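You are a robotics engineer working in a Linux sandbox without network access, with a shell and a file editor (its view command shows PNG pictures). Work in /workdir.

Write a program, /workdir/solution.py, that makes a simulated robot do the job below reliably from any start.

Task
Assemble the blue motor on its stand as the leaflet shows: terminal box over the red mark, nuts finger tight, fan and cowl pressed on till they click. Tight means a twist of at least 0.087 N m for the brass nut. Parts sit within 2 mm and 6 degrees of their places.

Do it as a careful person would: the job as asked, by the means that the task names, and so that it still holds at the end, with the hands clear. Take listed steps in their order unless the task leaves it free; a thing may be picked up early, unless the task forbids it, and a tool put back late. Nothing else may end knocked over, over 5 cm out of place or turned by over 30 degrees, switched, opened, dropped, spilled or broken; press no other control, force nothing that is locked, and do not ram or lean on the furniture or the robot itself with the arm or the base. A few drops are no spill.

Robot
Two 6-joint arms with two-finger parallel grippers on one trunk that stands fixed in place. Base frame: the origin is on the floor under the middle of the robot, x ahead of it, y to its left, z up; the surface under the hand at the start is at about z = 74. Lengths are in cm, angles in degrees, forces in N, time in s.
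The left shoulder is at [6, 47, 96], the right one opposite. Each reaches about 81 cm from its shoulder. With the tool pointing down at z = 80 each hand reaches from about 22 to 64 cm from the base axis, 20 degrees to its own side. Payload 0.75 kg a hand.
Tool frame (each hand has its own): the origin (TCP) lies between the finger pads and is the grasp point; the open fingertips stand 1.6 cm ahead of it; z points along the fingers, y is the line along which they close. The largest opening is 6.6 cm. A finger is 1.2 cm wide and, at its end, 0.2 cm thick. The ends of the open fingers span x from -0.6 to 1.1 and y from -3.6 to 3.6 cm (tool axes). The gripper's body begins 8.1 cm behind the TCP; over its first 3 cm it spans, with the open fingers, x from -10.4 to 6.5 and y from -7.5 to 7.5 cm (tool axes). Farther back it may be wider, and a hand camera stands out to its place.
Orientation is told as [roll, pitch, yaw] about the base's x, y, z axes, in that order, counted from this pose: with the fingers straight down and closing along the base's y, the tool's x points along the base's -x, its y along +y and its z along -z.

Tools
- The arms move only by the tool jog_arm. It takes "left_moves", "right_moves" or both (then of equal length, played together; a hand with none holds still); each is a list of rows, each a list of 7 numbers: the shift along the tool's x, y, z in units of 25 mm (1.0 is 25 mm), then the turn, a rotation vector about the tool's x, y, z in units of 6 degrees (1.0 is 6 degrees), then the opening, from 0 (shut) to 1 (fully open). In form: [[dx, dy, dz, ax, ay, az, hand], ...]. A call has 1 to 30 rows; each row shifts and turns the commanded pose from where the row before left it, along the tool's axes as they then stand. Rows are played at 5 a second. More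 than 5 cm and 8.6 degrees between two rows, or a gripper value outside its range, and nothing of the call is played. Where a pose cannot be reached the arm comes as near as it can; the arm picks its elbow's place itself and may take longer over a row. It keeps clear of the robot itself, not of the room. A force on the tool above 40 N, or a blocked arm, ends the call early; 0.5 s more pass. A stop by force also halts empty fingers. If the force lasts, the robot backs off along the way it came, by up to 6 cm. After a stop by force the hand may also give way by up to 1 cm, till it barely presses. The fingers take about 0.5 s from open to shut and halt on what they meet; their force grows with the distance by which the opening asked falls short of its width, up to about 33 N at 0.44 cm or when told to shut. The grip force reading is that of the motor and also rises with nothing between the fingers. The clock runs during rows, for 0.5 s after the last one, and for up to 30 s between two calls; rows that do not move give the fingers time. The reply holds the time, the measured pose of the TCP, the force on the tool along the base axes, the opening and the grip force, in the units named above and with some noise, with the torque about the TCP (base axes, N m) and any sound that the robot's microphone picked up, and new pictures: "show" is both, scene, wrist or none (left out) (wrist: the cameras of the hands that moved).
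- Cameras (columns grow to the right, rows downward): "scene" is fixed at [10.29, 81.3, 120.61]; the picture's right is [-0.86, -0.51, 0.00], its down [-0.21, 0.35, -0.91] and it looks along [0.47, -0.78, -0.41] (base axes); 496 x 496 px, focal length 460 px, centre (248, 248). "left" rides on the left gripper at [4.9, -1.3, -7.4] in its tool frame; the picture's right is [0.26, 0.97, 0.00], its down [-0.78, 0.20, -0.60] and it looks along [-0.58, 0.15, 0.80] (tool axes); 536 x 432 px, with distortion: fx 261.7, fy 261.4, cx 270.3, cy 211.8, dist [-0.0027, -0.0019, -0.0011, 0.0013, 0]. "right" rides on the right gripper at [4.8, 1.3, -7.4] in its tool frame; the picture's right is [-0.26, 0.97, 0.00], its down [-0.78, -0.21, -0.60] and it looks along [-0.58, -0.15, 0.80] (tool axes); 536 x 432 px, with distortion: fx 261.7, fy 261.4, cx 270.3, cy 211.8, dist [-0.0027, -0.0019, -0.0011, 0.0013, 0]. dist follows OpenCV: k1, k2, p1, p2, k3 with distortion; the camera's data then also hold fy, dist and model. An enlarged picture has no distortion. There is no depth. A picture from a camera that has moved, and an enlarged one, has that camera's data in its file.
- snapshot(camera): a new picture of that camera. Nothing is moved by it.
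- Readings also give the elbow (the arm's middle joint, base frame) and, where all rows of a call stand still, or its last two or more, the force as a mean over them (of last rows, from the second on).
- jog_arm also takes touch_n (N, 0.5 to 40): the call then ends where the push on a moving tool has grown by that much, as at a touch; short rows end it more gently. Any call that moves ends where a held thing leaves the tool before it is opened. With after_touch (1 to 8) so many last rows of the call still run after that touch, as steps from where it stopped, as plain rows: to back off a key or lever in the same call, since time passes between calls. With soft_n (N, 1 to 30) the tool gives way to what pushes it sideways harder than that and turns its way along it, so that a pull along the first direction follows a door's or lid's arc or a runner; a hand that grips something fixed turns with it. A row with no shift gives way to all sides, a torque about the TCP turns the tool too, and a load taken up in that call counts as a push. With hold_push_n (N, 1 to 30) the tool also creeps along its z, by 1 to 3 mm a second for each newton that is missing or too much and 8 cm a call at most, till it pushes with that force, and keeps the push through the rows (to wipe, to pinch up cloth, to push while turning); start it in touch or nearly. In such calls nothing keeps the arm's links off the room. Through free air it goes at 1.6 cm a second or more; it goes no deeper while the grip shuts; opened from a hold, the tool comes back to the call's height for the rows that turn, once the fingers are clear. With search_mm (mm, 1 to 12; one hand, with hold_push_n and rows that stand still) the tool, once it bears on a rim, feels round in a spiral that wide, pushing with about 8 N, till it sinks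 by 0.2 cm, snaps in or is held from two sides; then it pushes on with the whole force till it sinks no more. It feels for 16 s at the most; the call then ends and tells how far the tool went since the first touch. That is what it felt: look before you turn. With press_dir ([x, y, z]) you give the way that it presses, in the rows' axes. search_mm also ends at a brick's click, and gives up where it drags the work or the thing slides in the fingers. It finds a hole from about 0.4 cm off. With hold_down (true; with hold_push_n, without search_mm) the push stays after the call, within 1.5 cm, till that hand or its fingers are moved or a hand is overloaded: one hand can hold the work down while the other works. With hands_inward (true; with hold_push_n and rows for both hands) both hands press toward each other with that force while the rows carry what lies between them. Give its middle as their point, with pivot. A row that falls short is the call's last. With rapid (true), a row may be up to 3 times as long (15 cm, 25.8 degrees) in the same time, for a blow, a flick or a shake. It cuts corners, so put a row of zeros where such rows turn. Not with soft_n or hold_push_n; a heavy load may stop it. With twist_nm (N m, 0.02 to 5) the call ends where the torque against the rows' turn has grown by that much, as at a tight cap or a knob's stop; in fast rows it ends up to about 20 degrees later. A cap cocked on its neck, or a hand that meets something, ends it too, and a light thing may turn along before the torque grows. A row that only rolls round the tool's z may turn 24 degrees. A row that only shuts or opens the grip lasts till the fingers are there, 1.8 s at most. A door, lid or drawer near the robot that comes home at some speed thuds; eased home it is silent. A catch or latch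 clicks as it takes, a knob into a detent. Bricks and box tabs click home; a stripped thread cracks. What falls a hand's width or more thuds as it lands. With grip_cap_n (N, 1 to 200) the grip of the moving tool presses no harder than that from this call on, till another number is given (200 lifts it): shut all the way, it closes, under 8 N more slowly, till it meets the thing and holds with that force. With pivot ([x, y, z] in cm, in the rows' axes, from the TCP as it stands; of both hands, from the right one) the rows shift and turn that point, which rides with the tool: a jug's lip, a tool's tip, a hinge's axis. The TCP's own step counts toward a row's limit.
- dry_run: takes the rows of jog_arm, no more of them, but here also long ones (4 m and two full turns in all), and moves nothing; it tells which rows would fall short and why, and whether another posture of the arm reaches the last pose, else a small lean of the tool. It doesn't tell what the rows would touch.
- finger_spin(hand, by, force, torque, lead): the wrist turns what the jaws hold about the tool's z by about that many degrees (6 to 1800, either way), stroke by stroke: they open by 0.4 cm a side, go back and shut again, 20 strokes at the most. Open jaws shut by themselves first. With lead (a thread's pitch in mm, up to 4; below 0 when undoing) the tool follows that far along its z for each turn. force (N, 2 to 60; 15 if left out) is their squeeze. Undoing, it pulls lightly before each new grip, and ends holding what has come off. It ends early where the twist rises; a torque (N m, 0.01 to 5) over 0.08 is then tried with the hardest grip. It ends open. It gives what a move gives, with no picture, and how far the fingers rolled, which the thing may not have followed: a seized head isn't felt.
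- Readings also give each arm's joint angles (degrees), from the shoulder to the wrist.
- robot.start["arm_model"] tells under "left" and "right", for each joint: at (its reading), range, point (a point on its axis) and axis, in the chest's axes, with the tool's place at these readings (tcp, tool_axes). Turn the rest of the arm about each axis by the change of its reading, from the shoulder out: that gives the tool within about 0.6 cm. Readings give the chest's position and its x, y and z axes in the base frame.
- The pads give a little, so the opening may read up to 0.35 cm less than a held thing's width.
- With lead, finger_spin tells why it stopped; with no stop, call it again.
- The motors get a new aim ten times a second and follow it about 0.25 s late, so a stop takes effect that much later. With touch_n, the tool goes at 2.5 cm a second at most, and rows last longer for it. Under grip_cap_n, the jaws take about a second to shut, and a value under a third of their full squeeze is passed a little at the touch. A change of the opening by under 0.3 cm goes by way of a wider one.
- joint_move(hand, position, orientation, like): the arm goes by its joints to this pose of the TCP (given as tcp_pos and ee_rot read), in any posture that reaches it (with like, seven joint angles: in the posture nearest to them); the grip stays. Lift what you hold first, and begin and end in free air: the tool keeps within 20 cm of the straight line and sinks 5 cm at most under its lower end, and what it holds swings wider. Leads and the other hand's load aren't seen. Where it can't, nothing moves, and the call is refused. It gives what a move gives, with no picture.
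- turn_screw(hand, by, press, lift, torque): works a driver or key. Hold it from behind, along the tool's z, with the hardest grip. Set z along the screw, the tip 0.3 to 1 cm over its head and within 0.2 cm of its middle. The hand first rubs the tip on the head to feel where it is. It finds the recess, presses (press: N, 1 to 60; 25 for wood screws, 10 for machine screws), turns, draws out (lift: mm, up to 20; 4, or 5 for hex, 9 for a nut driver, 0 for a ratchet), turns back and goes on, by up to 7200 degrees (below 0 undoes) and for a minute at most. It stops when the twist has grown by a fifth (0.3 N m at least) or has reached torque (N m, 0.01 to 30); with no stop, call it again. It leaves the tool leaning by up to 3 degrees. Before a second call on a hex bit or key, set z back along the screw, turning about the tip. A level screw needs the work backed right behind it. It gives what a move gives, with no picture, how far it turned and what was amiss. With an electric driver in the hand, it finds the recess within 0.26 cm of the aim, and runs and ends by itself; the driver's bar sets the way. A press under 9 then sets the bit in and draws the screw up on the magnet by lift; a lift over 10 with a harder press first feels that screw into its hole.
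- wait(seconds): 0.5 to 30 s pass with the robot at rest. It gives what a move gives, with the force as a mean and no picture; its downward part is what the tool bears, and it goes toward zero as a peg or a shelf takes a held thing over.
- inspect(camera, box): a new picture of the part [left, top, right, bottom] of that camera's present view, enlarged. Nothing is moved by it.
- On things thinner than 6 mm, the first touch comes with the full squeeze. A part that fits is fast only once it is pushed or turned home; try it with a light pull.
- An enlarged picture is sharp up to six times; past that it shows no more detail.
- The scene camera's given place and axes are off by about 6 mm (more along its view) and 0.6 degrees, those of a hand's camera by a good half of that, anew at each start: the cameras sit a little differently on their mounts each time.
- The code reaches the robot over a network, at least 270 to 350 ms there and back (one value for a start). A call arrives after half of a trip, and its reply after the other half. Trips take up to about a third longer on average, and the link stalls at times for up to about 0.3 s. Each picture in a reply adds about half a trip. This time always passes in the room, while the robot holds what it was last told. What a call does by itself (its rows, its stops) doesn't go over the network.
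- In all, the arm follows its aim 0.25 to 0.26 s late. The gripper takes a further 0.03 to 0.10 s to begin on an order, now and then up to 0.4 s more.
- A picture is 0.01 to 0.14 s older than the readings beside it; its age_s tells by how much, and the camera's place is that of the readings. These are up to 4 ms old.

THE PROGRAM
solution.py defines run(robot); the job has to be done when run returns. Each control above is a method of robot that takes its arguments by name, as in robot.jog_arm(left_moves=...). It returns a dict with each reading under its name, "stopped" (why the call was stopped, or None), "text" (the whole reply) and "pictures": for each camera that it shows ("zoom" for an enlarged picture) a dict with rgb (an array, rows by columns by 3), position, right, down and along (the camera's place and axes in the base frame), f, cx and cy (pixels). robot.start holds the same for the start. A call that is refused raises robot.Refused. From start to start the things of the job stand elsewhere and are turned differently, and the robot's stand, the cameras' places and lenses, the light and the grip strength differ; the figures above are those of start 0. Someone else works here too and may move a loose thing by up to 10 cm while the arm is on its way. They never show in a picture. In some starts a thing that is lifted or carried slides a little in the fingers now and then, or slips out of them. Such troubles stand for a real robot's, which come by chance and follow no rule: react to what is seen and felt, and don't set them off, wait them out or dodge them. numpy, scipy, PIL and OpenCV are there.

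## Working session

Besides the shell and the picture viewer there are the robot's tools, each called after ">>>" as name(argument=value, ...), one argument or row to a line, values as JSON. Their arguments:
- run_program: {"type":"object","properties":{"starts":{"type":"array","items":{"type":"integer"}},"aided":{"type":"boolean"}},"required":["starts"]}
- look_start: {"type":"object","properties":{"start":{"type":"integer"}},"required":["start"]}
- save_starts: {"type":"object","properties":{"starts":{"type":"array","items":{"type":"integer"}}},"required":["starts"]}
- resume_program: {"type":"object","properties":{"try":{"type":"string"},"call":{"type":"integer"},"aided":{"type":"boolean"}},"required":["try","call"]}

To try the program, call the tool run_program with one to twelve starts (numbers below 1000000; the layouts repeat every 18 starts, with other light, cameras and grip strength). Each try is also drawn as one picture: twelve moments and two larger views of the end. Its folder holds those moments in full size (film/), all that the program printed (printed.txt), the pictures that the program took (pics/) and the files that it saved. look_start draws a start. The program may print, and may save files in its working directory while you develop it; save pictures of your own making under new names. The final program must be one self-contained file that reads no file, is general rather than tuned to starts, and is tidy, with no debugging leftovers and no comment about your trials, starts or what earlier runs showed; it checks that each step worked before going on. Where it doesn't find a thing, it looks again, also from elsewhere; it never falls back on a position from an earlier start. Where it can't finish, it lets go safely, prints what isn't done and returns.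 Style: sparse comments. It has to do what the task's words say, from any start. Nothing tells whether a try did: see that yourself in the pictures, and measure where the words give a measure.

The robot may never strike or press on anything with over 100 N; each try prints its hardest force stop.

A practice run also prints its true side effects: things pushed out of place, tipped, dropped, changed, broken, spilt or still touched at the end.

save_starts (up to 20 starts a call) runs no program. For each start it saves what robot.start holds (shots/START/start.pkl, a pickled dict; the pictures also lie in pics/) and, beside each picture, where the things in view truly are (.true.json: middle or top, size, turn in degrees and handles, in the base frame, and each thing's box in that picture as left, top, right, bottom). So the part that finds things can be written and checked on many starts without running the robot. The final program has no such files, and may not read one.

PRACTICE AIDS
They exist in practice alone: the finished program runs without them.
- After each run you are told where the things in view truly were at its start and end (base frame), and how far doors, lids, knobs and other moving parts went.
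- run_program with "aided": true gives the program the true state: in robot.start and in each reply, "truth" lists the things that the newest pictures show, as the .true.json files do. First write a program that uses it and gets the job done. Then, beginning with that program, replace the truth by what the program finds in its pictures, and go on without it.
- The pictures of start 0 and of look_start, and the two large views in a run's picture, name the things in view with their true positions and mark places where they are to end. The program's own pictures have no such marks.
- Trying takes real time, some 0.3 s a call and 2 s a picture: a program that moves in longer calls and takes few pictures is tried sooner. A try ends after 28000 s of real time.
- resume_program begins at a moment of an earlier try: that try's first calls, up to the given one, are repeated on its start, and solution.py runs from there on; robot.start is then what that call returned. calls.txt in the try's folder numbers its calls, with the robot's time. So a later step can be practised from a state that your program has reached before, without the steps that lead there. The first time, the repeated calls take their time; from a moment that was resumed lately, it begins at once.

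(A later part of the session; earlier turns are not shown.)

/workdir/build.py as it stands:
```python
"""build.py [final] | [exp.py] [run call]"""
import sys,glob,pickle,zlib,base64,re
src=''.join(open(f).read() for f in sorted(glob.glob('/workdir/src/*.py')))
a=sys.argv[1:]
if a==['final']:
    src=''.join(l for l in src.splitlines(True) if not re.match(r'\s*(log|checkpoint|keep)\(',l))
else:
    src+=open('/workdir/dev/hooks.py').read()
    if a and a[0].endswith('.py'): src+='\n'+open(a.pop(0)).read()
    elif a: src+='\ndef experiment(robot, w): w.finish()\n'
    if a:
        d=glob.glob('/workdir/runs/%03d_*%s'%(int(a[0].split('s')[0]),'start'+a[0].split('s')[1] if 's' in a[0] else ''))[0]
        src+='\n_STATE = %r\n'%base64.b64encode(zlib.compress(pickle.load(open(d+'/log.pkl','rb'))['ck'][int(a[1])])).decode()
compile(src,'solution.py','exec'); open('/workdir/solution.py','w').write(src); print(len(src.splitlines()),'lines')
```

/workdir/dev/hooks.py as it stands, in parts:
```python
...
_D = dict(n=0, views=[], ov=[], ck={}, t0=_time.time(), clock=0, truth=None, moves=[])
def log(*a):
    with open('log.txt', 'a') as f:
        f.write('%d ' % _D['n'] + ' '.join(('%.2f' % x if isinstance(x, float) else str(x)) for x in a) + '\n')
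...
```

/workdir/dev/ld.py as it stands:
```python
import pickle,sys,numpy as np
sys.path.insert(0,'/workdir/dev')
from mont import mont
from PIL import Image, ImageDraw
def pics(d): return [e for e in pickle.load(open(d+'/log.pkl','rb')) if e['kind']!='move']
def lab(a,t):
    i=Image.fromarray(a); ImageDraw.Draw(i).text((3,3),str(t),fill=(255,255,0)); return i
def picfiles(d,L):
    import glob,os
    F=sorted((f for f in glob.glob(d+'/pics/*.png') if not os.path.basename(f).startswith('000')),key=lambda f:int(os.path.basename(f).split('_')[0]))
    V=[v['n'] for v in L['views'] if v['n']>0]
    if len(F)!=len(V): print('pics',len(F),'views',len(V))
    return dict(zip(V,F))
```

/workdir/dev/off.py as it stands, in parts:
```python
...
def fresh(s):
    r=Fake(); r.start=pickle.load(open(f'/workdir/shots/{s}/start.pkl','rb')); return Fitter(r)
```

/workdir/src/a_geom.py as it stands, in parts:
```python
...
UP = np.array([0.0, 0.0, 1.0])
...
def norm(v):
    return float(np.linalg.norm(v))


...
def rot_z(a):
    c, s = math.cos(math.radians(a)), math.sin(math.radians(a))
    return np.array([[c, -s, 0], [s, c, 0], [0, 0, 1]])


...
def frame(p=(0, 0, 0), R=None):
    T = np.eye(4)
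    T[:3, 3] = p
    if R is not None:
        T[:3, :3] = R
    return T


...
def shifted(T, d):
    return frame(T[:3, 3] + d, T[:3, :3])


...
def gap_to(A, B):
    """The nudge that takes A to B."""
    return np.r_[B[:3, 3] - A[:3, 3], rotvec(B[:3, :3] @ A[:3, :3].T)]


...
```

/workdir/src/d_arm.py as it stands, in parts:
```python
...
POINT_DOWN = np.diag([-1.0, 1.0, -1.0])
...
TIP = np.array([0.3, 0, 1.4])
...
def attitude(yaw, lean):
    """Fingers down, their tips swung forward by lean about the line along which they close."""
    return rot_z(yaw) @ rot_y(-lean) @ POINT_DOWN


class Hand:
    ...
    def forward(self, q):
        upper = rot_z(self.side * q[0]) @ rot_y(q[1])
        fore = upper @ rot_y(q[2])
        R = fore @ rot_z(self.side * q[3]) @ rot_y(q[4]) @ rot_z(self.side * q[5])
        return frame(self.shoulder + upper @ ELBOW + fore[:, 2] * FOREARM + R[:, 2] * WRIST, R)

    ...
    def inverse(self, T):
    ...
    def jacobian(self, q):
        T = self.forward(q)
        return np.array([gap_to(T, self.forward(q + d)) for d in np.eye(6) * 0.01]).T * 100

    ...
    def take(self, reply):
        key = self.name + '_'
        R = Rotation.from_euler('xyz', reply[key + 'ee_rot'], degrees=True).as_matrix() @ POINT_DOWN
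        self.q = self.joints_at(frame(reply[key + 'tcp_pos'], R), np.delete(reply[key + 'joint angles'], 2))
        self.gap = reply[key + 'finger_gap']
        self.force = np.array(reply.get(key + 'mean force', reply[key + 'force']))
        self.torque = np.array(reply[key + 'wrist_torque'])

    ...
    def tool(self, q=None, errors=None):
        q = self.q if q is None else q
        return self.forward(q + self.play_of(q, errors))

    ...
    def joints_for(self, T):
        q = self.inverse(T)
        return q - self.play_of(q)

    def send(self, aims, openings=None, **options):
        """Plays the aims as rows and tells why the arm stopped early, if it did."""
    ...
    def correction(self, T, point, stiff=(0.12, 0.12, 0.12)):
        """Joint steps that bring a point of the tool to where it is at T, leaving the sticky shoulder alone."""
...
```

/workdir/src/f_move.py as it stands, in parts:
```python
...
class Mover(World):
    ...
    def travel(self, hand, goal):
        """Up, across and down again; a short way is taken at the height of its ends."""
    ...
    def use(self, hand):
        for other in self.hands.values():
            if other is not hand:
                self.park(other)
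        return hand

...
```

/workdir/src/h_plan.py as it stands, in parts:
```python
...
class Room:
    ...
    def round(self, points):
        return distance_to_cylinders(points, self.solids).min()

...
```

```bash
cd /workdir/dev && cat > t13.py <<'E'
from off import *
d=sorted(glob.glob('/workdir/runs/*'))[-1]; rec=pickle.load(open(d+'/rec.pkl','rb')); h=fresh(4).hands['left']
a0=rec[0][1]; q0=rec[0][2]; Rz=rot_z(41)
for tag,a,q,F,M,c in rec:
    J=h.jacobian(q); tau=(J[:3].T@F/100*57.3+J[3:].T@M)
    print(tag,c,(Rz@gap_to(h.forward(a0),h.forward(a))[:3])[1].round(2),Rz@gap_to(h.forward(q0),h.forward(q))[:3],'lag',a-q,'tau',tau)
E
python t13.py
```

```text
zero1 131.7 0.0 [0. 0. 0.] lag [ 0.06 -0.4  -0.48 -0.17 -0.17  0.23] tau [ 0.04  0.62  2.37  0.04  1.64 -0.  ]
zero1 132.8 0.0 [ 0.01 -0.   -0.  ] lag [ 0.06 -0.42 -0.44 -0.17 -0.18  0.23] tau [-0.23  0.72  2.29 -0.06  1.52  0.03]
zero1 133.9 0.0 [ 0.03 -0.    0.01] lag [ 0.06 -0.39 -0.48 -0.18 -0.1   0.23] tau [0.15 0.36 1.94 0.06 1.39 0.02]
zero1 135.0 0.0 [ 0.04 -0.    0.01] lag [ 0.06 -0.42 -0.42 -0.18 -0.12  0.23] tau [-0.03  0.35  1.85  0.02  1.36 -0.  ]
zero1 136.2 0.0 [0.05 0.   0.01] lag [ 0.07 -0.44 -0.39 -0.18 -0.13  0.24] tau [0.1  0.29 1.73 0.05 1.26 0.01]
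zero1 137.2 0.0 [ 0.04 -0.    0.01] lag [ 0.06 -0.43 -0.41 -0.18 -0.13  0.23] tau [ 0.05  0.28  1.58  0.08  1.15 -0.01]
zero1 138.4 0.0 [ 0.05 -0.    0.01] lag [ 0.06 -0.43 -0.4  -0.18 -0.14  0.23] tau [0.03 0.4  1.61 0.06 1.14 0.02]
zero1 139.4 0.0 [ 0.06 -0.    0.  ] lag [ 0.06 -0.46 -0.37 -0.17 -0.14  0.32] tau [-0.04  0.3   1.42  0.03  0.99 -0.  ]
zero1 140.5 0.0 [0.07 0.   0.  ] lag [ 0.06 -0.48 -0.34 -0.17 -0.15  0.32] tau [-0.14  0.25  1.36 -0.05  0.99 -0.  ]
zero1 141.6 0.0 [0.07 0.   0.  ] lag [ 0.06 -0.48 -0.34 -0.17 -0.15  0.32] tau [-0.05  0.08  1.25  0.02  0.97  0.02]
zero6 143.6 0.0 [ 0.08  0.   -0.01] lag [ 0.03 -0.51 -0.31 -0.08 -0.15  0.27] tau [-0.03  0.04  1.02  0.02  0.8  -0.01]
zero6 145.8 0.0 [ 0.08  0.   -0.02] lag [ 0.03 -0.52 -0.3  -0.08 -0.15  0.27] tau [-0.06  0.12  0.98 -0.    0.76 -0.02]
zero6 147.9 0.0 [ 0.09  0.01 -0.03] lag [ 0.04 -0.55 -0.27 -0.08 -0.16  0.28] tau [-0.03  0.06  0.85  0.01  0.66 -0.03]
zero6 150.1 0.0 [ 0.09  0.   -0.04] lag [ 0.03 -0.57 -0.26 -0.08 -0.15  0.27] tau [ 0.08 -0.02  0.74  0.03  0.62 -0.01]
zero6 152.2 0.0 [ 0.11  0.01 -0.05] lag [ 0.04 -0.6  -0.23 -0.08 -0.15  0.29] tau [-0.06 -0.03  0.67  0.01  0.55 -0.04]
zero6 154.3 0.0 [ 0.11  0.01 -0.06] lag [ 0.04 -0.66 -0.15 -0.08 -0.25  0.28] tau [-0.05 -0.2   0.53 -0.02  0.53 -0.  ]
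zero6 156.4 0.0 [ 0.11  0.01 -0.07] lag [ 0.04 -0.66 -0.16 -0.08 -0.23  0.28] tau [ 0.08 -0.14  0.47  0.05  0.46 -0.02]
zero6 158.5 0.0 [ 0.11  0.01 -0.08] lag [ 0.04 -0.67 -0.16 -0.08 -0.22  0.28] tau [-0.09  0.05  0.51 -0.02  0.4   0.03]
wait 160.4 0.0 [ 0.11  0.01 -0.09] lag [ 0.04 -0.68 -0.17 -0.07 -0.21  0.28] tau [ 0.09 -0.    0.49  0.06  0.41 -0.01]
wait 162.3 0.0 [ 0.11  0.01 -0.1 ] lag [ 0.04 -0.69 -0.18 -0.07 -0.2   0.28] tau [-0.    0.01  0.45  0.02  0.37 -0.04]
wait 164.3 0.0 [ 0.09  0.   -0.11] lag [ 0.02 -0.67 -0.22 -0.07 -0.18  0.26] tau [-0.05 -0.1   0.4  -0.01  0.39  0.01]
wait 166.2 0.0 [ 0.1   0.   -0.12] lag [ 0.02 -0.68 -0.22 -0.07 -0.18  0.26] tau [-0.08  0.01  0.4  -0.01  0.3   0.01]
wait 168.2 0.0 [ 0.1   0.   -0.13] lag [ 0.02 -0.7  -0.21 -0.07 -0.18  0.27] tau [ 0.04 -0.    0.38 -0.03  0.31 -0.06]
jm 169.3 0.0 [ 0.1   0.   -0.14] lag [ 0.03 -0.7  -0.22 -0.08 -0.16  0.18] tau [-0.34 -0.53 -1.12 -0.12 -0.54 -0.02]
jm 170.4 0.0 [ 0.09  0.01 -0.16] lag [ 0.03 -0.74 -0.19 -0.07 -0.22  0.18] tau [ 0.01 -0.82 -1.04  0.05 -0.36  0.02]
jm 171.6 0.0 [ 0.11  0.01 -0.18] lag [ 0.03 -0.79 -0.15 -0.07 -0.19  0.18] tau [ 0.24 -0.2  -0.16  0.1   0.05 -0.01]
jm 172.7 0.0 [ 0.11  0.01 -0.19] lag [ 0.03 -0.8  -0.16 -0.07 -0.18  0.18] tau [ 0.37 -0.27 -0.04  0.17  0.18  0.01]
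jm 173.8 0.0 [ 0.12  0.01 -0.2 ] lag [ 0.04 -0.82 -0.14 -0.07 -0.17  0.19] tau [-0.21 -0.11  0.06 -0.1   0.15 -0.02]
jm 175.0 0.0 [ 0.12  0.01 -0.2 ] lag [ 0.04 -0.82 -0.14 -0.07 -0.17  0.19] tau [ 0.23 -0.22  0.05  0.09  0.21  0.  ]
ramp 176.0 0.04 [ 0.12  0.01 -0.21] lag [-0.01 -0.83 -0.15 -0.07 -0.16  0.14] tau [ 0.12 -0.19  0.04  0.07  0.18  0.01]
ramp 177.2 0.08 [ 0.11  0.02 -0.22] lag [-0.05 -0.82 -0.18 -0.07 -0.14  0.1 ] tau [ 0.06 -0.59 -0.12  0.03  0.31 -0.  ]
ramp 178.3 0.12 [ 0.11  0.02 -0.23] lag [-0.09 -0.83 -0.19 -0.07 -0.13  0.06] tau [-0.48 -0.68 -0.49 -0.22  0.03 -0.02]
ramp 179.3 0.16 [ 0.08  0.03 -0.25] lag [-0.13 -0.79 -0.3  -0.07 -0.09  0.02] tau [ 0.19 -0.35 -0.28  0.09  0.03 -0.03]
ramp 180.4 0.2 [ 0.08  0.03 -0.27] lag [-0.17 -0.8  -0.31 -0.07 -0.06 -0.02] tau [-0.19 -0.58 -0.21 -0.05  0.18  0.  ]
ramp 181.5 0.24 [ 0.08  0.04 -0.28] lag [-0.21 -0.78 -0.36 -0.07 -0.03 -0.06] tau [ 0.45 -0.68 -0.38  0.18  0.1  -0.01]
ramp 182.6 0.28 [ 0.08  0.04 -0.28] lag [-0.25 -0.78 -0.36 -0.06 -0.02 -0.1 ] tau [-0.48 -0.42 -0.22 -0.13  0.08  0.05]
ramp 183.7 0.32 [ 0.09  0.16 -0.29] lag [-0.16 -0.81 -0.33 -0.06 -0.02 -0.12] tau [-0.34 -0.88 -1.48 -0.12 -0.72  0.  ]
ramp 184.8 0.36 [ 0.07  0.23 -0.31] lag [-0.13 -0.78 -0.42 -0.06  0.04 -0.08] tau [ 0.12 -0.65 -1.42  0.08 -0.74  0.03]
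ramp 185.8 0.4 [ 0.07  0.29 -0.32] lag [-0.1  -0.79 -0.43 -0.06  0.05 -0.05] tau [ 0.09 -1.15 -1.9   0.06 -0.91 -0.01]
ramp 186.9 0.44 [ 0.06  0.31 -0.32] lag [-0.12 -0.81 -0.39 -0.05 -0.03 -0.08] tau [ 0.23 -0.35 -0.16  0.15  0.11  0.02]
ramp 188.0 0.48 [ 0.06  0.39 -0.33] lag [-0.09 -0.83 -0.38 -0.06 -0.02 -0.04] tau [ 0.6   0.55  1.4   0.2   0.81 -0.01]
ramp 189.1 0.44 [ 0.08  0.4  -0.33] lag [-0.03 -0.81 -0.42 -0.06  0.07  0.03] tau [ 0.22  1.15  1.68  0.05  0.76 -0.  ]
ramp 190.2 0.4 [ 0.08  0.4  -0.32] lag [ 0.02 -0.81 -0.39 -0.06  0.04  0.07] tau [-0.03  0.81  1.31 -0.02  0.61 -0.01]
ramp 191.3 0.36 [ 0.09  0.4  -0.32] lag [ 0.06 -0.84 -0.34 -0.06  0.02  0.11] tau [ 0.35  0.   -0.05  0.14 -0.    0.02]
ramp 192.4 0.32 [ 0.09  0.41 -0.33] lag [ 0.12 -0.84 -0.36 -0.06  0.03  0.17] tau [-0.06 -0.89 -1.14  0.01 -0.52 -0.02]
ramp 193.4 0.28 [ 0.08  0.4  -0.33] lag [ 0.15 -0.87 -0.3  -0.06 -0.07  0.2 ] tau [ 0.01 -0.04 -0.12 -0.   -0.02  0.01]
ramp 194.5 0.24 [ 0.08  0.39 -0.34] lag [ 0.19 -0.89 -0.29 -0.06 -0.06  0.24] tau [-0.52 -0.58 -0.37 -0.17  0.03 -0.01]
ramp 195.6 0.2 [ 0.08  0.38 -0.35] lag [ 0.23 -0.89 -0.31 -0.06 -0.05  0.28] tau [-0.17 -0.45 -0.29 -0.08  0.02  0.  ]
ramp 196.7 0.16 [ 0.08  0.38 -0.35] lag [ 0.27 -0.89 -0.31 -0.06 -0.05  0.32] tau [ 0.56 -0.28 -0.08  0.23  0.11 -0.07]
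ramp 197.8 0.12 [ 0.07  0.24 -0.34] lag [ 0.15 -0.88 -0.32 -0.06 -0.06  0.3 ] tau [ 0.2  -0.37 -0.09  0.1   0.18  0.  ]
ramp 198.9 0.08 [ 0.07  0.22 -0.35] lag [ 0.18 -0.88 -0.34 -0.06 -0.03  0.33] tau [ 0.26 -0.27 -0.21  0.12 -0.01  0.  ]
ramp 199.9 0.04 [ 0.07  0.22 -0.36] lag [ 0.23 -0.88 -0.34 -0.06 -0.03  0.37] tau [-0.41 -0.38 -0.26 -0.14  0.02 -0.01]
ramp 201.0 0.0 [ 0.07  0.22 -0.36] lag [ 0.27 -0.88 -0.34 -0.06 -0.03  0.41] tau [ 0.09 -0.57 -0.29  0.04  0.09 -0.02]
jramp 202.1 0.04 [ 0.07  0.22 -0.37] lag [ 0.22 -0.89 -0.35 -0.06 -0.01  0.36] tau [-0.3  -0.23 -0.19 -0.09  0.01 -0.01]
jramp 203.2 0.08 [ 0.07  0.21 -0.37] lag [ 0.16 -0.89 -0.36 -0.06 -0.01  0.3 ] tau [0.25 0.35 0.24 0.12 0.06 0.  ]
jramp 204.3 0.12 [ 0.07  0.21 -0.37] lag [ 0.12 -0.89 -0.36 -0.06 -0.01  0.26] tau [ 0.42 -0.15 -0.19  0.21 -0.03  0.  ]
jramp 205.4 0.16 [ 0.07  0.21 -0.38] lag [ 0.07 -0.89 -0.37 -0.06  0.01  0.21] tau [ 0.22 -0.05 -0.05  0.04  0.03 -0.03]
jramp 206.4 0.2 [ 0.07  0.21 -0.38] lag [ 0.03 -0.89 -0.37 -0.06  0.01  0.17] tau [-0.15 -0.19 -0.04 -0.07  0.02 -0.01]
jramp 207.6 0.24 [ 0.07  0.21 -0.38] lag [-0.02 -0.89 -0.37 -0.06  0.01  0.12] tau [ 0.   -0.26 -0.29 -0.02 -0.14 -0.02]
jramp 208.8 0.28 [ 0.07  0.21 -0.38] lag [-0.06 -0.89 -0.38 -0.05  0.01  0.08] tau [ 0.31 -0.25 -0.08  0.12  0.05 -0.  ]
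jramp 209.8 0.32 [ 0.07  0.21 -0.38] lag [-0.11 -0.89 -0.38 -0.05  0.02  0.03] tau [-0.17 -0.05 -0.11 -0.06 -0.06  0.  ]
jramp 210.9 0.36 [ 0.07  0.21 -0.39] lag [-0.15 -0.88 -0.41 -0.05  0.03 -0.01] tau [-0.48 -0.02 -0.02 -0.2  -0.02  0.01]
jramp 211.9 0.4 [ 0.07  0.21 -0.39] lag [-0.19 -0.88 -0.41 -0.05  0.04 -0.05] tau [0.2  0.31 0.21 0.13 0.02 0.05]
jramp 213.0 0.44 [ 0.07  0.26 -0.39] lag [-0.19 -0.88 -0.4  -0.05  0.04 -0.04] tau [0.06 0.17 0.73 0.03 0.48 0.02]
jramp 214.1 0.48 [ 0.07  0.32 -0.4 ] lag [-0.16 -0.89 -0.42 -0.05  0.05 -0.11] tau [ 0.41  0.05 -0.08  0.17 -0.11 -0.  ]
jramp 215.2 0.44 [ 0.07  0.32 -0.4 ] lag [-0.12 -0.89 -0.42 -0.05  0.05 -0.07] tau [ 0.09 -0.56 -0.25  0.06  0.05 -0.  ]
jramp 216.2 0.4 [ 0.07  0.32 -0.4 ] lag [-0.07 -0.89 -0.41 -0.06  0.05 -0.02] tau [-0.07 -0.12 -0.06 -0.    0.03  0.  ]
jramp 217.3 0.36 [ 0.06  0.33 -0.4 ] lag [-0.02 -0.88 -0.43 -0.05  0.05  0.03] tau [ 0.3  -0.16 -0.29  0.09 -0.14 -0.02]
jramp 218.4 0.32 [ 0.06  0.33 -0.41] lag [ 0.03 -0.89 -0.43 -0.06  0.06  0.08] tau [ 0.27 -0.23 -0.18  0.15 -0.01  0.03]
jramp 219.5 0.28 [ 0.06  0.33 -0.41] lag [ 0.07 -0.89 -0.43 -0.06  0.05  0.12] tau [-0.12 -0.49 -0.18 -0.05  0.12  0.  ]
jramp 220.6 0.24 [ 0.06  0.33 -0.41] lag [ 0.12 -0.89 -0.43 -0.06  0.05  0.17] tau [-0.11 -0.64 -0.28 -0.03  0.1   0.03]
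jramp 221.7 0.2 [ 0.07  0.32 -0.41] lag [ 0.16 -0.9  -0.41 -0.06  0.05  0.21] tau [-0.13  0.01  0.03 -0.06  0.02 -0.02]
jramp 222.8 0.16 [ 0.07  0.32 -0.41] lag [ 0.2  -0.91 -0.4  -0.06  0.04  0.25] tau [-0.18  0.13  0.02 -0.09 -0.05 -0.03]
jramp 223.9 0.12 [ 0.06  0.31 -0.41] lag [ 0.24 -0.89 -0.42 -0.06  0.05  0.29] tau [ 0.13  0.62  0.51  0.06  0.15 -0.01]
jramp 224.9 0.08 [ 0.06  0.18 -0.41] lag [ 0.13 -0.89 -0.43 -0.06  0.05  0.28] tau [-0.03  0.3   0.24 -0.05  0.08 -0.01]
jramp 226.0 0.04 [ 0.06  0.18 -0.42] lag [ 0.18 -0.9  -0.43 -0.06  0.06  0.32] tau [-0.13 -0.25  0.08 -0.07  0.23 -0.04]
jramp 227.1 0.0 [ 0.06  0.18 -0.42] lag [ 0.22 -0.89 -0.45 -0.06  0.07  0.37] tau [-0.58  0.11  0.05 -0.22  0.03 -0.02]
```

```bash
cd /workdir && cat > dev/x3.py <<'E'
def experiment(robot, w):
    h = w.use(w.hands['left']); rng = np.random.default_rng(1)
    for T0 in (frame([44, 14, 92], attitude(-41, 0)), frame([54, 4, 93], attitude(-30, 25))):
        w.travel(h, T0); Z = rot_z(41)
        for mode in ('all', 'all', 'slow', 'slow', 'dither', 'dither'):
            T = shifted(T0, rng.uniform(-.5, .5, 3)); goal = h.joints_for(T)
            way = np.sign(h.joints_for(shifted(T, -UP)) - goal); way[[0, 3, 5]] = 1
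            back = way * [0.6, 3.0, 1.2, 0.8, 0.8, 1.0]
            aim = goal + way * [0.13, 0.4, 0.2, 0.1, 0.1, 0.2]
            for i in range(6):
                b = back * [1, i == 0, 1, 1, 1, 1]
                ks = {'all': (1, 1, 0, 0), 'slow': (1, 1, 0.6, 0.3, 0.1, 0, 0), 'dither': (1, -0.8, 0.65, -0.5, 0.4, -0.3, 0.22, -0.15, 0.1, -0.05, 0, 0)}[mode if i else 'all']
                h.send([h.forward(aim - b * k) for k in ks])
                off = gap_to(T @ frame(TIP), h.tool() @ frame(TIP))
                log(mode, i, Z @ off[:3], 'rot %.1f' % norm(off[3:]), 'lag', aim - h.q, (Z @ h.force).round(0))
                aim = aim + h.correction(T, TIP)
E
python build.py dev/x3.py 8 61
```

```text
1416 lines
```

>>> resume_program(
  try="008_start4",
  call=61,
)

```text
start 4: the program ran to its end; ended at 300 s after 74 calls; force stops 0; side effects: none; picture: runs/010_start4/film.png
truly, at the start (base frame, cm): rotor middle [45.7, 30.3, 80.7], turned -137.0 degrees; spacer ring middle [32.2, 43.7, 75.9], turned -78.0 degrees; ball bearing middle [33.0, 37.7, 75.4], turned -78.0 degrees; ball bearing middle [34.2, 31.8, 75.4], turned -78.0 degrees; stator middle [45.7, -6.6, 77.3], turned 56.0 degrees; end shield middle [28.5, 10.2, 75.1], turned -34.0 degrees; run capacitor middle [28.4, -4.9, 76.6], turned 180.0 degrees; tie rod washer middle [35.7, 45.6, 76.0], turned -78.0 degrees; tie rod washer middle [36.7, 40.9, 76.0], turned -78.0 degrees; tie rod washer middle [37.6, 36.2, 76.0], turned -78.0 degrees; tie rod washer middle [38.6, 31.5, 76.0], turned -78.0 degrees; cooling fan middle [51.1, 41.8, 75.0], turned -102.0 degrees; fan cowl middle [54.4, -25.3, 76.1], turned -66.0 degrees; brass nut middle [27.9, 44.0, 75.5], turned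 -78.0 degrees; brass nut middle [28.8, 39.3, 75.5], turned -61.0 degrees; brass nut middle [29.8, 34.6, 75.5], turned -44.0 degrees
truly, at the end (base frame, cm): rotor middle [45.7, 30.3, 80.7], turned -137.0 degrees; spacer ring middle [32.2, 43.7, 75.9], turned -78.0 degrees; ball bearing middle [33.0, 37.7, 75.4], turned -78.0 degrees; ball bearing middle [34.2, 31.8, 75.4], turned -78.0 degrees; stator middle [45.7, -6.6, 77.3], turned 56.0 degrees; end shield middle [28.5, 10.2, 75.1], turned -34.0 degrees; run capacitor middle [28.4, -4.9, 76.6], turned 180.0 degrees; tie rod washer middle [35.7, 45.6, 76.0], turned -78.0 degrees; tie rod washer middle [36.7, 40.9, 76.0], turned -78.0 degrees; tie rod washer middle [37.6, 36.2, 76.0], turned -78.0 degrees; tie rod washer middle [38.6, 31.5, 76.0], turned -78.0 degrees; cooling fan middle [51.1, 41.8, 75.0], turned -102.0 degrees; fan cowl middle [54.4, -25.3, 76.1], turned -66.0 degrees; brass nut middle [27.9, 44.0, 75.5], turned -78.0 degrees; brass nut middle [28.8, 39.3, 75.5], turned -61.0 degrees; brass nut middle [29.8, 34.6, 75.5], turned -44.0 degrees
```

```bash
cd /workdir && d=$(ls -d runs/* | tail -1); cat $d/log.txt | tr -s ' '
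```

```text
2 all 0 [-0.34 -0.02 -0.55] rot 1.1 lag [ 0.11 -0.01 -0.2 0.1 -0.36 0.44] [1. 1. 2.]
3 all 1 [-0.04 0.05 -0.27] rot 0.8 lag [ 0.14 -0.25 -0.33 0.19 -0.25 0.29] [ 3. -0. 2.]
4 all 2 [ 0.13 -0.04 0.25] rot 0.7 lag [ 0.18 -0.29 0.25 -0.02 -0.64 0.19] [1. 0. 3.]
5 all 3 [ 0. -0.05 -0.09] rot 1.0 lag [-0.05 -0.39 0.24 0.4 -0.59 -0.11] [3. 0. 3.]
6 all 4 [-0.05 0.04 -0.14] rot 1.1 lag [ 0.08 -0.41 -0. 0.19 -0.42 0.09] [3. 0. 2.]
7 all 5 [-0.01 0.06 -0.11] rot 1.0 lag [ 0.22 -0.44 -0.18 0. -0.2 0.39] [3. 0. 2.]
8 all 0 [-0.18 0.12 -0.72] rot 1.2 lag [ 0.3 -0.5 0.34 0.03 -0.51 0.48] [ 1. -1. 3.]
9 all 1 [-0.12 -0.12 -0.17] rot 1.3 lag [ 0.16 -0.46 -0.05 0.05 -0.35 0.31] [4. 0. 3.]
10 all 2 [-0.03 0.05 -0.14] rot 1.2 lag [ 0.04 -0.54 -0.2 0.47 -0.23 0.27] [4. 1. 2.]
11 all 3 [ 0.02 0.01 -0.04] rot 1.2 lag [ 0.22 -0.54 -0.26 0.08 -0.1 0.19] [5. 1. 2.]
12 all 4 [0.05 0.07 0.16] rot 1.1 lag [ 0.29 -0.53 0.04 0.1 -0.33 0.11] [-1. 0. 2.]
13 all 5 [-0.02 -0.03 -0.13] rot 1.3 lag [ 0.29 -0.66 0. 0.04 -0.31 0.16] [ 1. -1. 2.]
14 slow 0 [-0.23 0.13 -0.9 ] rot 1.3 lag [ 0.23 -0.55 0.06 0.22 -0.28 0.38] [-1. 0. 2.]
15 slow 1 [-0.15 -0.01 -0.38] rot 1.6 lag [ 0.2 -0.7 -0.44 0.27 -0.03 -0. ] [ 2. -0. 1.]
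16 slow 2 [0.08 0.03 0.13] rot 1.1 lag [ 0.3 -0.64 -0.26 0.09 -0.03 0.28] [4. 2. 2.]
17 slow 3 [-0.01 0.06 0.08] rot 1.4 lag [ 0.26 -0.66 -0.08 0.35 -0.29 0.32] [4. 1. 1.]
18 slow 4 [ 0.07 -0.18 0.16] rot 1.2 lag [ 0.17 -0.66 0.22 0.06 -0.5 0.13] [-0. -0. 2.]
19 slow 5 [-0.05 0.12 -0.26] rot 1.4 lag [ 0.25 -0.73 -0.17 0.21 -0.12 0.15] [3. 0. 1.]
20 slow 0 [-0.24 0.09 -0.69] rot 1.2 lag [ 0.14 -0.34 0.09 0.32 -0.4 0.3 ] [ 2. -0. 4.]
21 slow 1 [ 0. 0.1 -0.19] rot 1.2 lag [ 0.34 -0.6 0.17 0.14 -0.43 0.15] [3. 1. 2.]
22 slow 2 [-0.01 -0.14 -0.17] rot 1.3 lag [ 0.25 -0.66 -0.08 -0.04 -0.12 0.2 ] [-2. 1. 0.]
23 slow 3 [-0.03 0.07 0.05] rot 1.5 lag [ 0.18 -0.64 0. 0.3 -0.31 0.16] [ 4. -0. 2.]
24 slow 4 [-0.01 -0. 0.02] rot 1.4 lag [ 0.09 -0.63 0.01 0.52 -0.36 0.02] [4. 0. 2.]
25 slow 5 [ 0.03 -0.14 0.03] rot 1.3 lag [ 0.09 -0.67 0.15 0.13 -0.45 0.09] [2. 1. 2.]
26 dither 0 [-0.2 -0.03 -0.56] rot 1.2 lag [ 0.08 -0.38 0.42 0.12 -0.7 0.19] [ 2. -0. 3.]
27 dither 1 [-0.23 -0.07 -0.45] rot 1.6 lag [-0. -0.56 -0.16 0.15 -0.51 -0.18] [-9. 1. -1.]
28 dither 2 [-0. -0. -0.09] rot 1.3 lag [ 0.03 -0.63 -0.22 0.06 -0.43 -0.12] [-1. 1. 2.]
29 dither 3 [0.06 0. 0.03] rot 1.2 lag [ 0.07 -0.66 -0.11 -0.02 -0.39 0.02] [-4. -0. 0.]
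30 dither 4 [0.04 0.04 0.04] rot 1.3 lag [ 0.11 -0.68 0.02 -0.01 -0.42 -0.14] [-1. -0. 1.]
31 dither 5 [ 0.05 -0.01 0.01] rot 1.3 lag [ 0.09 -0.71 0.1 0.03 -0.39 -0.08] [ 3. -1. 1.]
32 dither 0 [-0.21 0.13 -0.65] rot 1.1 lag [ 0.27 -0.3 0.12 0.12 -0.37 0.44] [ 1. -0. 2.]
33 dither 1 [-0.23 -0.2 -0.41] rot 1.6 lag [ 0.07 -0.55 -0.27 0.06 -0.4 -0.26] [-7. 1. -0.]
34 dither 2 [ 0. -0.06 -0.05] rot 1.2 lag [-0.01 -0.57 -0.34 0.08 -0.3 -0.07] [ 2. -0. 1.]
35 dither 3 [0.07 0.05 0.02] rot 1.3 lag [ 0.03 -0.76 0.04 0.11 -0.55 -0.18] [-5. -0. 0.]
36 dither 4 [-0.01 -0.03 -0.33] rot 1.3 lag [ 0.03 -0.82 -0.49 0.05 0.1 -0.09] [ 0. -1. 0.]
37 dither 5 [0.02 0. 0.09] rot 1.5 lag [ 0.05 -0.79 -0.35 -0.01 -0.02 0.09] [4. 1. 0.]
39 all 0 [-0.24 0.01 -0.89] rot 1.2 lag [ 0.11 -0.19 -0.08 0.16 -0.38 0.23] [2. 0. 3.]
40 all 1 [-0.08 0.01 -0.47] rot 1.1 lag [ 0.1 -0.68 0.09 0.18 -0.68 -0.06] [5. 0. 3.]
41 all 2 [ 0.09 -0.01 0.04] rot 0.7 lag [ 0.16 -0.72 0.2 -0.03 -0.5 0.45] [ 4. -0. 3.]
42 all 3 [ 0.03 0.08 -0.1 ] rot 0.9 lag [ 0.21 -0.76 0.06 0.06 -0.28 0.54] [2. 0. 2.]
43 all 4 [-0.04 0.1 0.27] rot 1.2 lag [ 0.18 -0.83 0.73 0.39 -1.07 0.15] [ 3. -1. 2.]
44 all 5 [-0.13 -0.11 -0.76] rot 1.4 lag [ 0.23 -0.88 -0.49 -0.06 -0.19 0.2 ] [ 7. -1. 2.]
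45 all 0 [-0.48 0.17 -1.56] rot 1.9 lag [ 0.38 -0.23 -1.08 -0.3 0.01 0.59] [-14. 0. -2.]
46 all 1 [ 0.15 -0.04 0.26] rot 0.7 lag [ 0.15 -0.62 0.07 0.36 -0.64 0.02] [-4. -0. 2.]
47 all 2 [0.05 0.12 0.1 ] rot 0.8 lag [ 0.41 -0.65 0.32 -0.17 -0.71 0.59] [1. 1. 2.]
48 all 3 [ 0.05 -0.21 -0.11] rot 0.9 lag [ 0.13 -0.9 0.57 0.15 -0.77 0.11] [1. 1. 1.]
49 all 4 [-0.11 -0.01 -0.2 ] rot 1.4 lag [ 0.18 -0.89 0.26 -0.04 -0.79 0.19] [5. 0. 3.]
50 all 5 [ 0. 0.05 -0.17] rot 1.1 lag [ 0.24 -0.93 0.03 -0.1 -0.55 0.34] [ 2. -0. 1.]
51 slow 0 [-0.17 0.13 -0.94] rot 1.4 lag [ 0.3 -0.73 0.91 -0.15 -1.04 0.46] [2. 0. 3.]
52 slow 1 [-0.08 -0.03 -0.4 ] rot 1.3 lag [ 0.15 -0.88 0.51 0.26 -0.86 0.3 ] [4. 0. 3.]
53 slow 2 [-0.03 0.12 0. ] rot 1.0 lag [ 0.23 -0.8 0.37 0.35 -0.85 0.32] [0. 0. 2.]
54 slow 3 [-0.04 -0.22 -0.17] rot 1.3 lag [ 0.06 -1.12 0.74 0.24 -1.25 0.02] [-1. -0. 1.]
55 slow 4 [ 0.03 0.13 -0.15] rot 1.1 lag [ 0.17 -1.13 0.47 0.26 -0.89 0.17] [1. 1. 0.]
56 slow 5 [-0.14 0.04 -0.64] rot 1.6 lag [ 0.24 -1.14 -0.63 0.17 -0.23 0.17] [-7. -0. -2.]
57 slow 0 [-0.25 0. -1.07] rot 1.3 lag [ 0.04 -0.39 -0.01 0.34 -0.43 0.15] [2. 0. 2.]
58 slow 1 [-0.1 0.01 -0.63] rot 1.2 lag [ 0.15 -0.65 -0.55 0.01 -0.13 0.22] [5. 0. 2.]
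59 slow 2 [-0.15 -0.04 -0.65] rot 1.5 lag [ 0.09 -0.94 -1.09 0.08 0.03 0.07] [-8. 1. -3.]
60 slow 3 [0.02 0.06 0.56] rot 0.9 lag [ 0.03 -0.8 -0.35 0.41 -0.63 0.03] [-11. 1. -2.]
61 slow 4 [ 0.05 0.08 -0.23] rot 0.9 lag [ 0.19 -0.94 -0.52 0.13 -0.31 0.14] [ 9. -1. 2.]
62 slow 5 [ 0.11 -0. 0.17] rot 0.7 lag [ 0.16 -0.9 -0.36 0.23 -0.16 0.07] [ 7. -1. 2.]
63 dither 0 [-0.32 0.05 -0.91] rot 1.4 lag [ 0.21 -0.17 -0.08 -0.08 -0.6 0.3 ] [ 1. -0. 2.]
64 dither 1 [-0.1 -0.11 -0.82] rot 1.0 lag [ 0.09 -0.5 -0.88 0.01 -0.02 -0.1 ] [-11. 0. -1.]
65 dither 2 [ 0.06 -0.13 0.25] rot 0.6 lag [-0. -0.71 -0. -0.07 -0.62 0.06] [ 1. -1. 1.]
66 dither 3 [-0.03 -0.04 -0.77] rot 1.3 lag [-0.06 -1.15 -0.53 0.04 -0.1 -0.11] [ 9. -2. 2.]
67 dither 4 [0. 0.03 0.15] rot 1.0 lag [-0. -1.01 -0.53 -0.07 -0.12 0.13] [-2. 0. -0.]
68 dither 5 [-0.02 -0.02 0.11] rot 1.2 lag [ 0.02 -1.04 -0.23 -0.22 -0.44 -0.17] [ 7. -1. 1.]
69 dither 0 [-0.46 0.08 -1.02] rot 1.3 lag [ 0.22 0.49 -1.55 -0.03 0.32 0.43] [2. 1. 2.]
70 dither 1 [ 0.06 -0.24 -0.43] rot 0.4 lag [-0. -0.3 -0.78 0.03 -0.09 -0.04] [ 1. -1. 1.]
71 dither 2 [ 0.04 -0.02 -0.08] rot 0.7 lag [ 0. -0.64 -0.26 -0.04 -0.41 0.1 ] [-10. -0. -1.]
72 dither 3 [-0.1 -0.05 -0.25] rot 1.1 lag [-0.04 -0.67 -0.58 -0.03 -0.36 -0.17] [-12. 1. -3.]
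73 dither 4 [0.04 0.05 0.02] rot 0.8 lag [-0.02 -0.72 -0.48 0.04 -0.34 0. ] [-12. 1. -2.]
74 dither 5 [ 0.01 0.11 -0.07] rot 1.0 lag [ 0.12 -0.87 -0.29 -0.1 -0.47 0.17] [-3. 1. -0.]
74 END real 87 cpu 1 clock 300.10
```

```bash
cd /workdir && cat > dev/x3.py <<'E'
def experiment(robot, w):
    h = w.use(w.hands['left']); T = frame([54, 4, 93], attitude(-41, 25)); w.travel(h, T); Z = rot_z(41); A = h.aim; last = [0]
    def note(tag):
        off = gap_to(A, h.forward(h.q)); log(tag, '%.1f' % (_D['clock'] - last[0]), Z @ off[:3], 'lag', h.inverse(h.aim) - h.q, (Z @ h.force).round(1)); last[0] = _D['clock']
    def jm(A):
        ang = Rotation.from_matrix(A[:3, :3] @ POINT_DOWN).as_euler('xyz', degrees=True)
        h.take(robot.joint_move(hand='left', position=A[:3, 3].tolist(), orientation=ang.tolist(), like=np.insert(h.inverse(A), 2, 0).tolist())); h.aim = A
    d = UP + 0.5 * Z[1]
    for i in range(6): h.send([shifted(A, d * k) for k in (1, 1, 0, 0)]); note('step')
    for i in range(6): h.send([shifted(A, d * k) for k in (1, 1, .8, .6, .4, .2, 0, 0, 0, 0, 0, 0, 0, 0)]); note('long')
    for i in range(6): h.send([shifted(A, d * k * (1 + 0.2 * i)) for k in (1, 1, 0, 0)]); note('vary')
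    for i in range(6): jm(shifted(A, d * (1 + 0.2 * i))); jm(A); note('jm')
    for i in range(8): h.send([shifted(A, -UP * 0.1 * (i + 1))]); note('down')
    for i in range(8): jm(shifted(A, -UP * 0.1 * (i + 9))); note('jdown')
E
python build.py dev/x3.py 8 61
```

```text
1414 lines
```

>>> resume_program(
  try="008_start4",
  call=61,
)

```text
start 4: the program ran to its end; ended at 206 s after 47 calls; force stops 0; side effects: none; picture: runs/011_start4/film.png
truly, at the start (base frame, cm): rotor middle [45.7, 30.3, 80.7], turned -137.0 degrees; spacer ring middle [32.2, 43.7, 75.9], turned -78.0 degrees; ball bearing middle [33.0, 37.7, 75.4], turned -78.0 degrees; ball bearing middle [34.2, 31.8, 75.4], turned -78.0 degrees; stator middle [45.7, -6.6, 77.3], turned 56.0 degrees; end shield middle [28.5, 10.2, 75.1], turned -34.0 degrees; run capacitor middle [28.4, -4.9, 76.6], turned 180.0 degrees; tie rod washer middle [35.7, 45.6, 76.0], turned -78.0 degrees; tie rod washer middle [36.7, 40.9, 76.0], turned -78.0 degrees; tie rod washer middle [37.6, 36.2, 76.0], turned -78.0 degrees; tie rod washer middle [38.6, 31.5, 76.0], turned -78.0 degrees; cooling fan middle [51.1, 41.8, 75.0], turned -102.0 degrees; fan cowl middle [54.4, -25.3, 76.1], turned -66.0 degrees; brass nut middle [27.9, 44.0, 75.5], turned -78.0 degrees; brass nut middle [28.8, 39.3, 75.5], turned -61.0 degrees; brass nut middle [29.8, 34.6, 75.5], turned -44.0 degrees
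truly, at the end (base frame, cm): rotor middle [45.7, 30.3, 80.7], turned -137.0 degrees; spacer ring middle [32.2, 43.7, 75.9], turned -78.0 degrees; ball bearing middle [33.0, 37.7, 75.4], turned -78.0 degrees; ball bearing middle [34.2, 31.8, 75.4], turned -78.0 degrees; stator middle [45.7, -6.6, 77.3], turned 56.0 degrees; end shield middle [28.5, 10.2, 75.1], turned -34.0 degrees; run capacitor middle [28.4, -4.9, 76.6], turned 180.0 degrees; tie rod washer middle [35.7, 45.6, 76.0], turned -78.0 degrees; tie rod washer middle [36.7, 40.9, 76.0], turned -78.0 degrees; tie rod washer middle [37.6, 36.2, 76.0], turned -78.0 degrees; tie rod washer middle [38.6, 31.5, 76.0], turned -78.0 degrees; cooling fan middle [51.1, 41.8, 75.0], turned -102.0 degrees; fan cowl middle [54.4, -25.3, 76.1], turned -66.0 degrees; brass nut middle [27.9, 44.0, 75.5], turned -78.0 degrees; brass nut middle [28.8, 39.3, 75.5], turned -61.0 degrees; brass nut middle [29.8, 34.6, 75.5], turned -44.0 degrees
```

```bash
cd /workdir && d=$(ls -d runs/* | tail -1); cat $d/log.txt | tr -s ' '
```

```text
2 step 133.1 [-0.17 0.17 -0.78] lag [ 0.2 -0.72 0.18 -0.18 -0.58 0.25] [4. 0.6 2.2]
3 step 1.7 [-0.27 0.15 -1.06] lag [ 0.17 -0.75 -0.23 -0.14 -0.45 0.21] [ 6.2 -0.4 2.4]
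4 step 1.7 [-0.17 0.02 -0.73] lag [ 0.05 -0.72 0.26 -0.1 -0.67 0.07] [3.8 0.5 2.9]
5 step 1.6 [-0.22 0.14 -0.92] lag [ 0.16 -0.75 -0. -0.14 -0.55 0.2 ] [6.2 0.2 2.4]
6 step 1.7 [-0.22 0.1 -1.01] lag [ 0.13 -0.77 -0.14 -0.13 -0.39 0.17] [ 5.2 -0.4 2.7]
7 step 1.7 [-0.21 0.04 -0.97] lag [ 0.07 -0.8 -0. -0.11 -0.49 0.1 ] [4.8 0.2 2.6]
8 long 3.7 [-0.18 0.17 -0.94] lag [ 0.17 -0.81 0.06 -0.06 -0.48 0.18] [4.3 0.4 2.4]
9 long 3.6 [-0.23 0.14 -1.11] lag [ 0.14 -0.85 -0.14 -0.04 -0.4 0.14] [5.9 0.2 2.2]
10 long 3.7 [-0.22 0.07 -0.87] lag [ 0.09 -0.78 0.17 -0.11 -0.73 0.11] [-1.2 0.1 1.3]
11 long 3.8 [-0.26 0.06 -1.15] lag [ 0.08 -0.85 -0.19 -0.11 -0.45 0.11] [3.6 0.1 1.4]
12 long 3.8 [-0.11 -0.05 -0.67] lag [-0.02 -0.88 0.68 -0.05 -0.9 -0.02] [2.8 0.2 2.6]
13 long 3.7 [-0.23 0.12 -0.99] lag [ 0.11 -0.91 0.24 -0. -0.82 0.09] [-2.5 0.3 0.4]
14 vary 1.7 [-0.16 0.11 -0.92] lag [ 0.1 -0.96 0.4 -0.01 -0.74 0.08] [ 5.4 -0.6 2.3]
15 vary 1.7 [-0.17 0.06 -0.9 ] lag [ 0.06 -0.94 0.4 0.01 -0.78 0.04] [ 5.5 -0.4 2. ]
16 vary 1.8 [-0.18 -0. -0.95] lag [ 0.03 -0.99 0.42 -0.1 -0.83 0.14] [ 5.2 -0.4 1.6]
17 vary 1.7 [-0.08 0.06 -0.58] lag [ 0.1 -0.96 1. -0.15 -1.14 0.21] [ 2.3 -0.1 2.3]
18 vary 1.8 [-0.08 0.13 -0.69] lag [ 0.16 -0.97 0.8 -0.15 -0.93 0.2 ] [ 4.1 -0. 2.2]
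19 vary 1.6 [-0.15 0. -0.95] lag [ 0.04 -1.08 0.58 -0.13 -0.87 0.17] [ 5.1 -0.5 2.6]
21 jm 2.5 [-0.23 0.12 -1.31] lag [ 0.15 -1.01 -0.19 -0.14 -0.33 0.19] [1.1 0.4 1.5]
23 jm 2.2 [-0.17 0.2 -1.11] lag [ 0.23 -1. 0.12 -0.17 -0.47 0.28] [4.8 0.2 1.9]
25 jm 2.3 [-0.16 0.08 -1.09] lag [ 0.11 -1.05 0.26 -0.12 -0.58 0.15] [4.8 0.2 2.2]
27 jm 2.2 [-0.16 0.03 -1.15] lag [ 0.07 -1.09 0.24 -0.14 -0.53 0.21] [5.2 0.6 2.2]
29 jm 2.3 [-0.18 -0.03 -1.21] lag [ 0.01 -1.06 0.06 -0.12 -0.42 0.15] [5.4 0.3 1.8]
31 jm 2.4 [-0.2 0.04 -1.26] lag [ 0.08 -1.1 0.07 -0.16 -0.47 0.22] [7.8 0.2 2.5]
32 down 1.1 [-0.16 0. -1.29] lag [ 0.04 -1.1 0.18 -0.13 -0.46 0.18] [ 3.2 -0.7 2. ]
33 down 1.1 [-0.16 0.01 -1.44] lag [ 0.04 -1.1 0.08 -0.1 -0.37 0.08] [ 6.8 -0.2 1.8]
34 down 1.0 [-0.17 0.01 -1.46] lag [ 0.03 -1.06 0.16 -0.1 -0.48 0.08] [-3.1 0.8 -0.2]
35 down 1.2 [-0.21 0. -1.67] lag [ 0.03 -1.07 -0.01 -0.09 -0.4 0.07] [ 5.8 -0.1 2.1]
36 down 1.0 [-0.19 0. -1.69] lag [ 0.03 -1.05 0.1 -0.09 -0.47 0.07] [ 3.3 -0.3 1.1]
37 down 1.1 [-0.19 0. -1.71] lag [ 0.03 -1.02 0.19 -0.09 -0.57 0.07] [3.4 0.5 1.1]
38 down 1.1 [-0.22 0.01 -1.94] lag [ 0.03 -1.06 0.02 -0.09 -0.45 0.07] [6. 0.4 2.6]
39 down 1.1 [-0.28 0.02 -2.19] lag [ 0.04 -1.03 -0.27 -0.09 -0.31 0.09] [ 7.8 -0.3 2.2]
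40 jdown 1.1 [-0.25 0.02 -2.24] lag [ 0.04 -1.01 -0.25 -0.1 -0.25 0.09] [7.6 0.2 2. ]
41 jdown 1.1 [-0.23 -0. -2.26] lag [ 0.02 -1.03 -0.06 -0.09 -0.39 0.06] [1.4 0.1 2.2]
42 jdown 1.0 [-0.18 -0. -2.25] lag [ 0.03 -1.01 0.05 -0.09 -0.36 0.07] [ 6.1 -0.5 2.4]
43 jdown 1.1 [-0.21 0. -2.4 ] lag [ 0.03 -1.02 -0. -0.09 -0.38 0.07] [ 7.4 -0.7 2.8]
44 jdown 1.1 [-0.19 0. -2.42] lag [ 0.03 -0.97 0.04 -0.09 -0.39 0.07] [ 2. -0.3 1.1]
45 jdown 1.1 [-0.2 0.03 -2.58] lag [ 0.05 -0.95 -0.11 -0.1 -0.25 0.09] [ 4.9 -0.3 1. ]
46 jdown 1.1 [-0.23 0.02 -2.63] lag [ 0.05 -0.94 -0.01 -0.09 -0.44 0.08] [0.6 0.2 0.9]
47 jdown 1.1 [-0.19 0. -2.66] lag [-0. -0.95 0.11 0.01 -0.47 -0.01] [ 3.4 -0.4 2.4]
47 END real 30 cpu 1 clock 205.40
```

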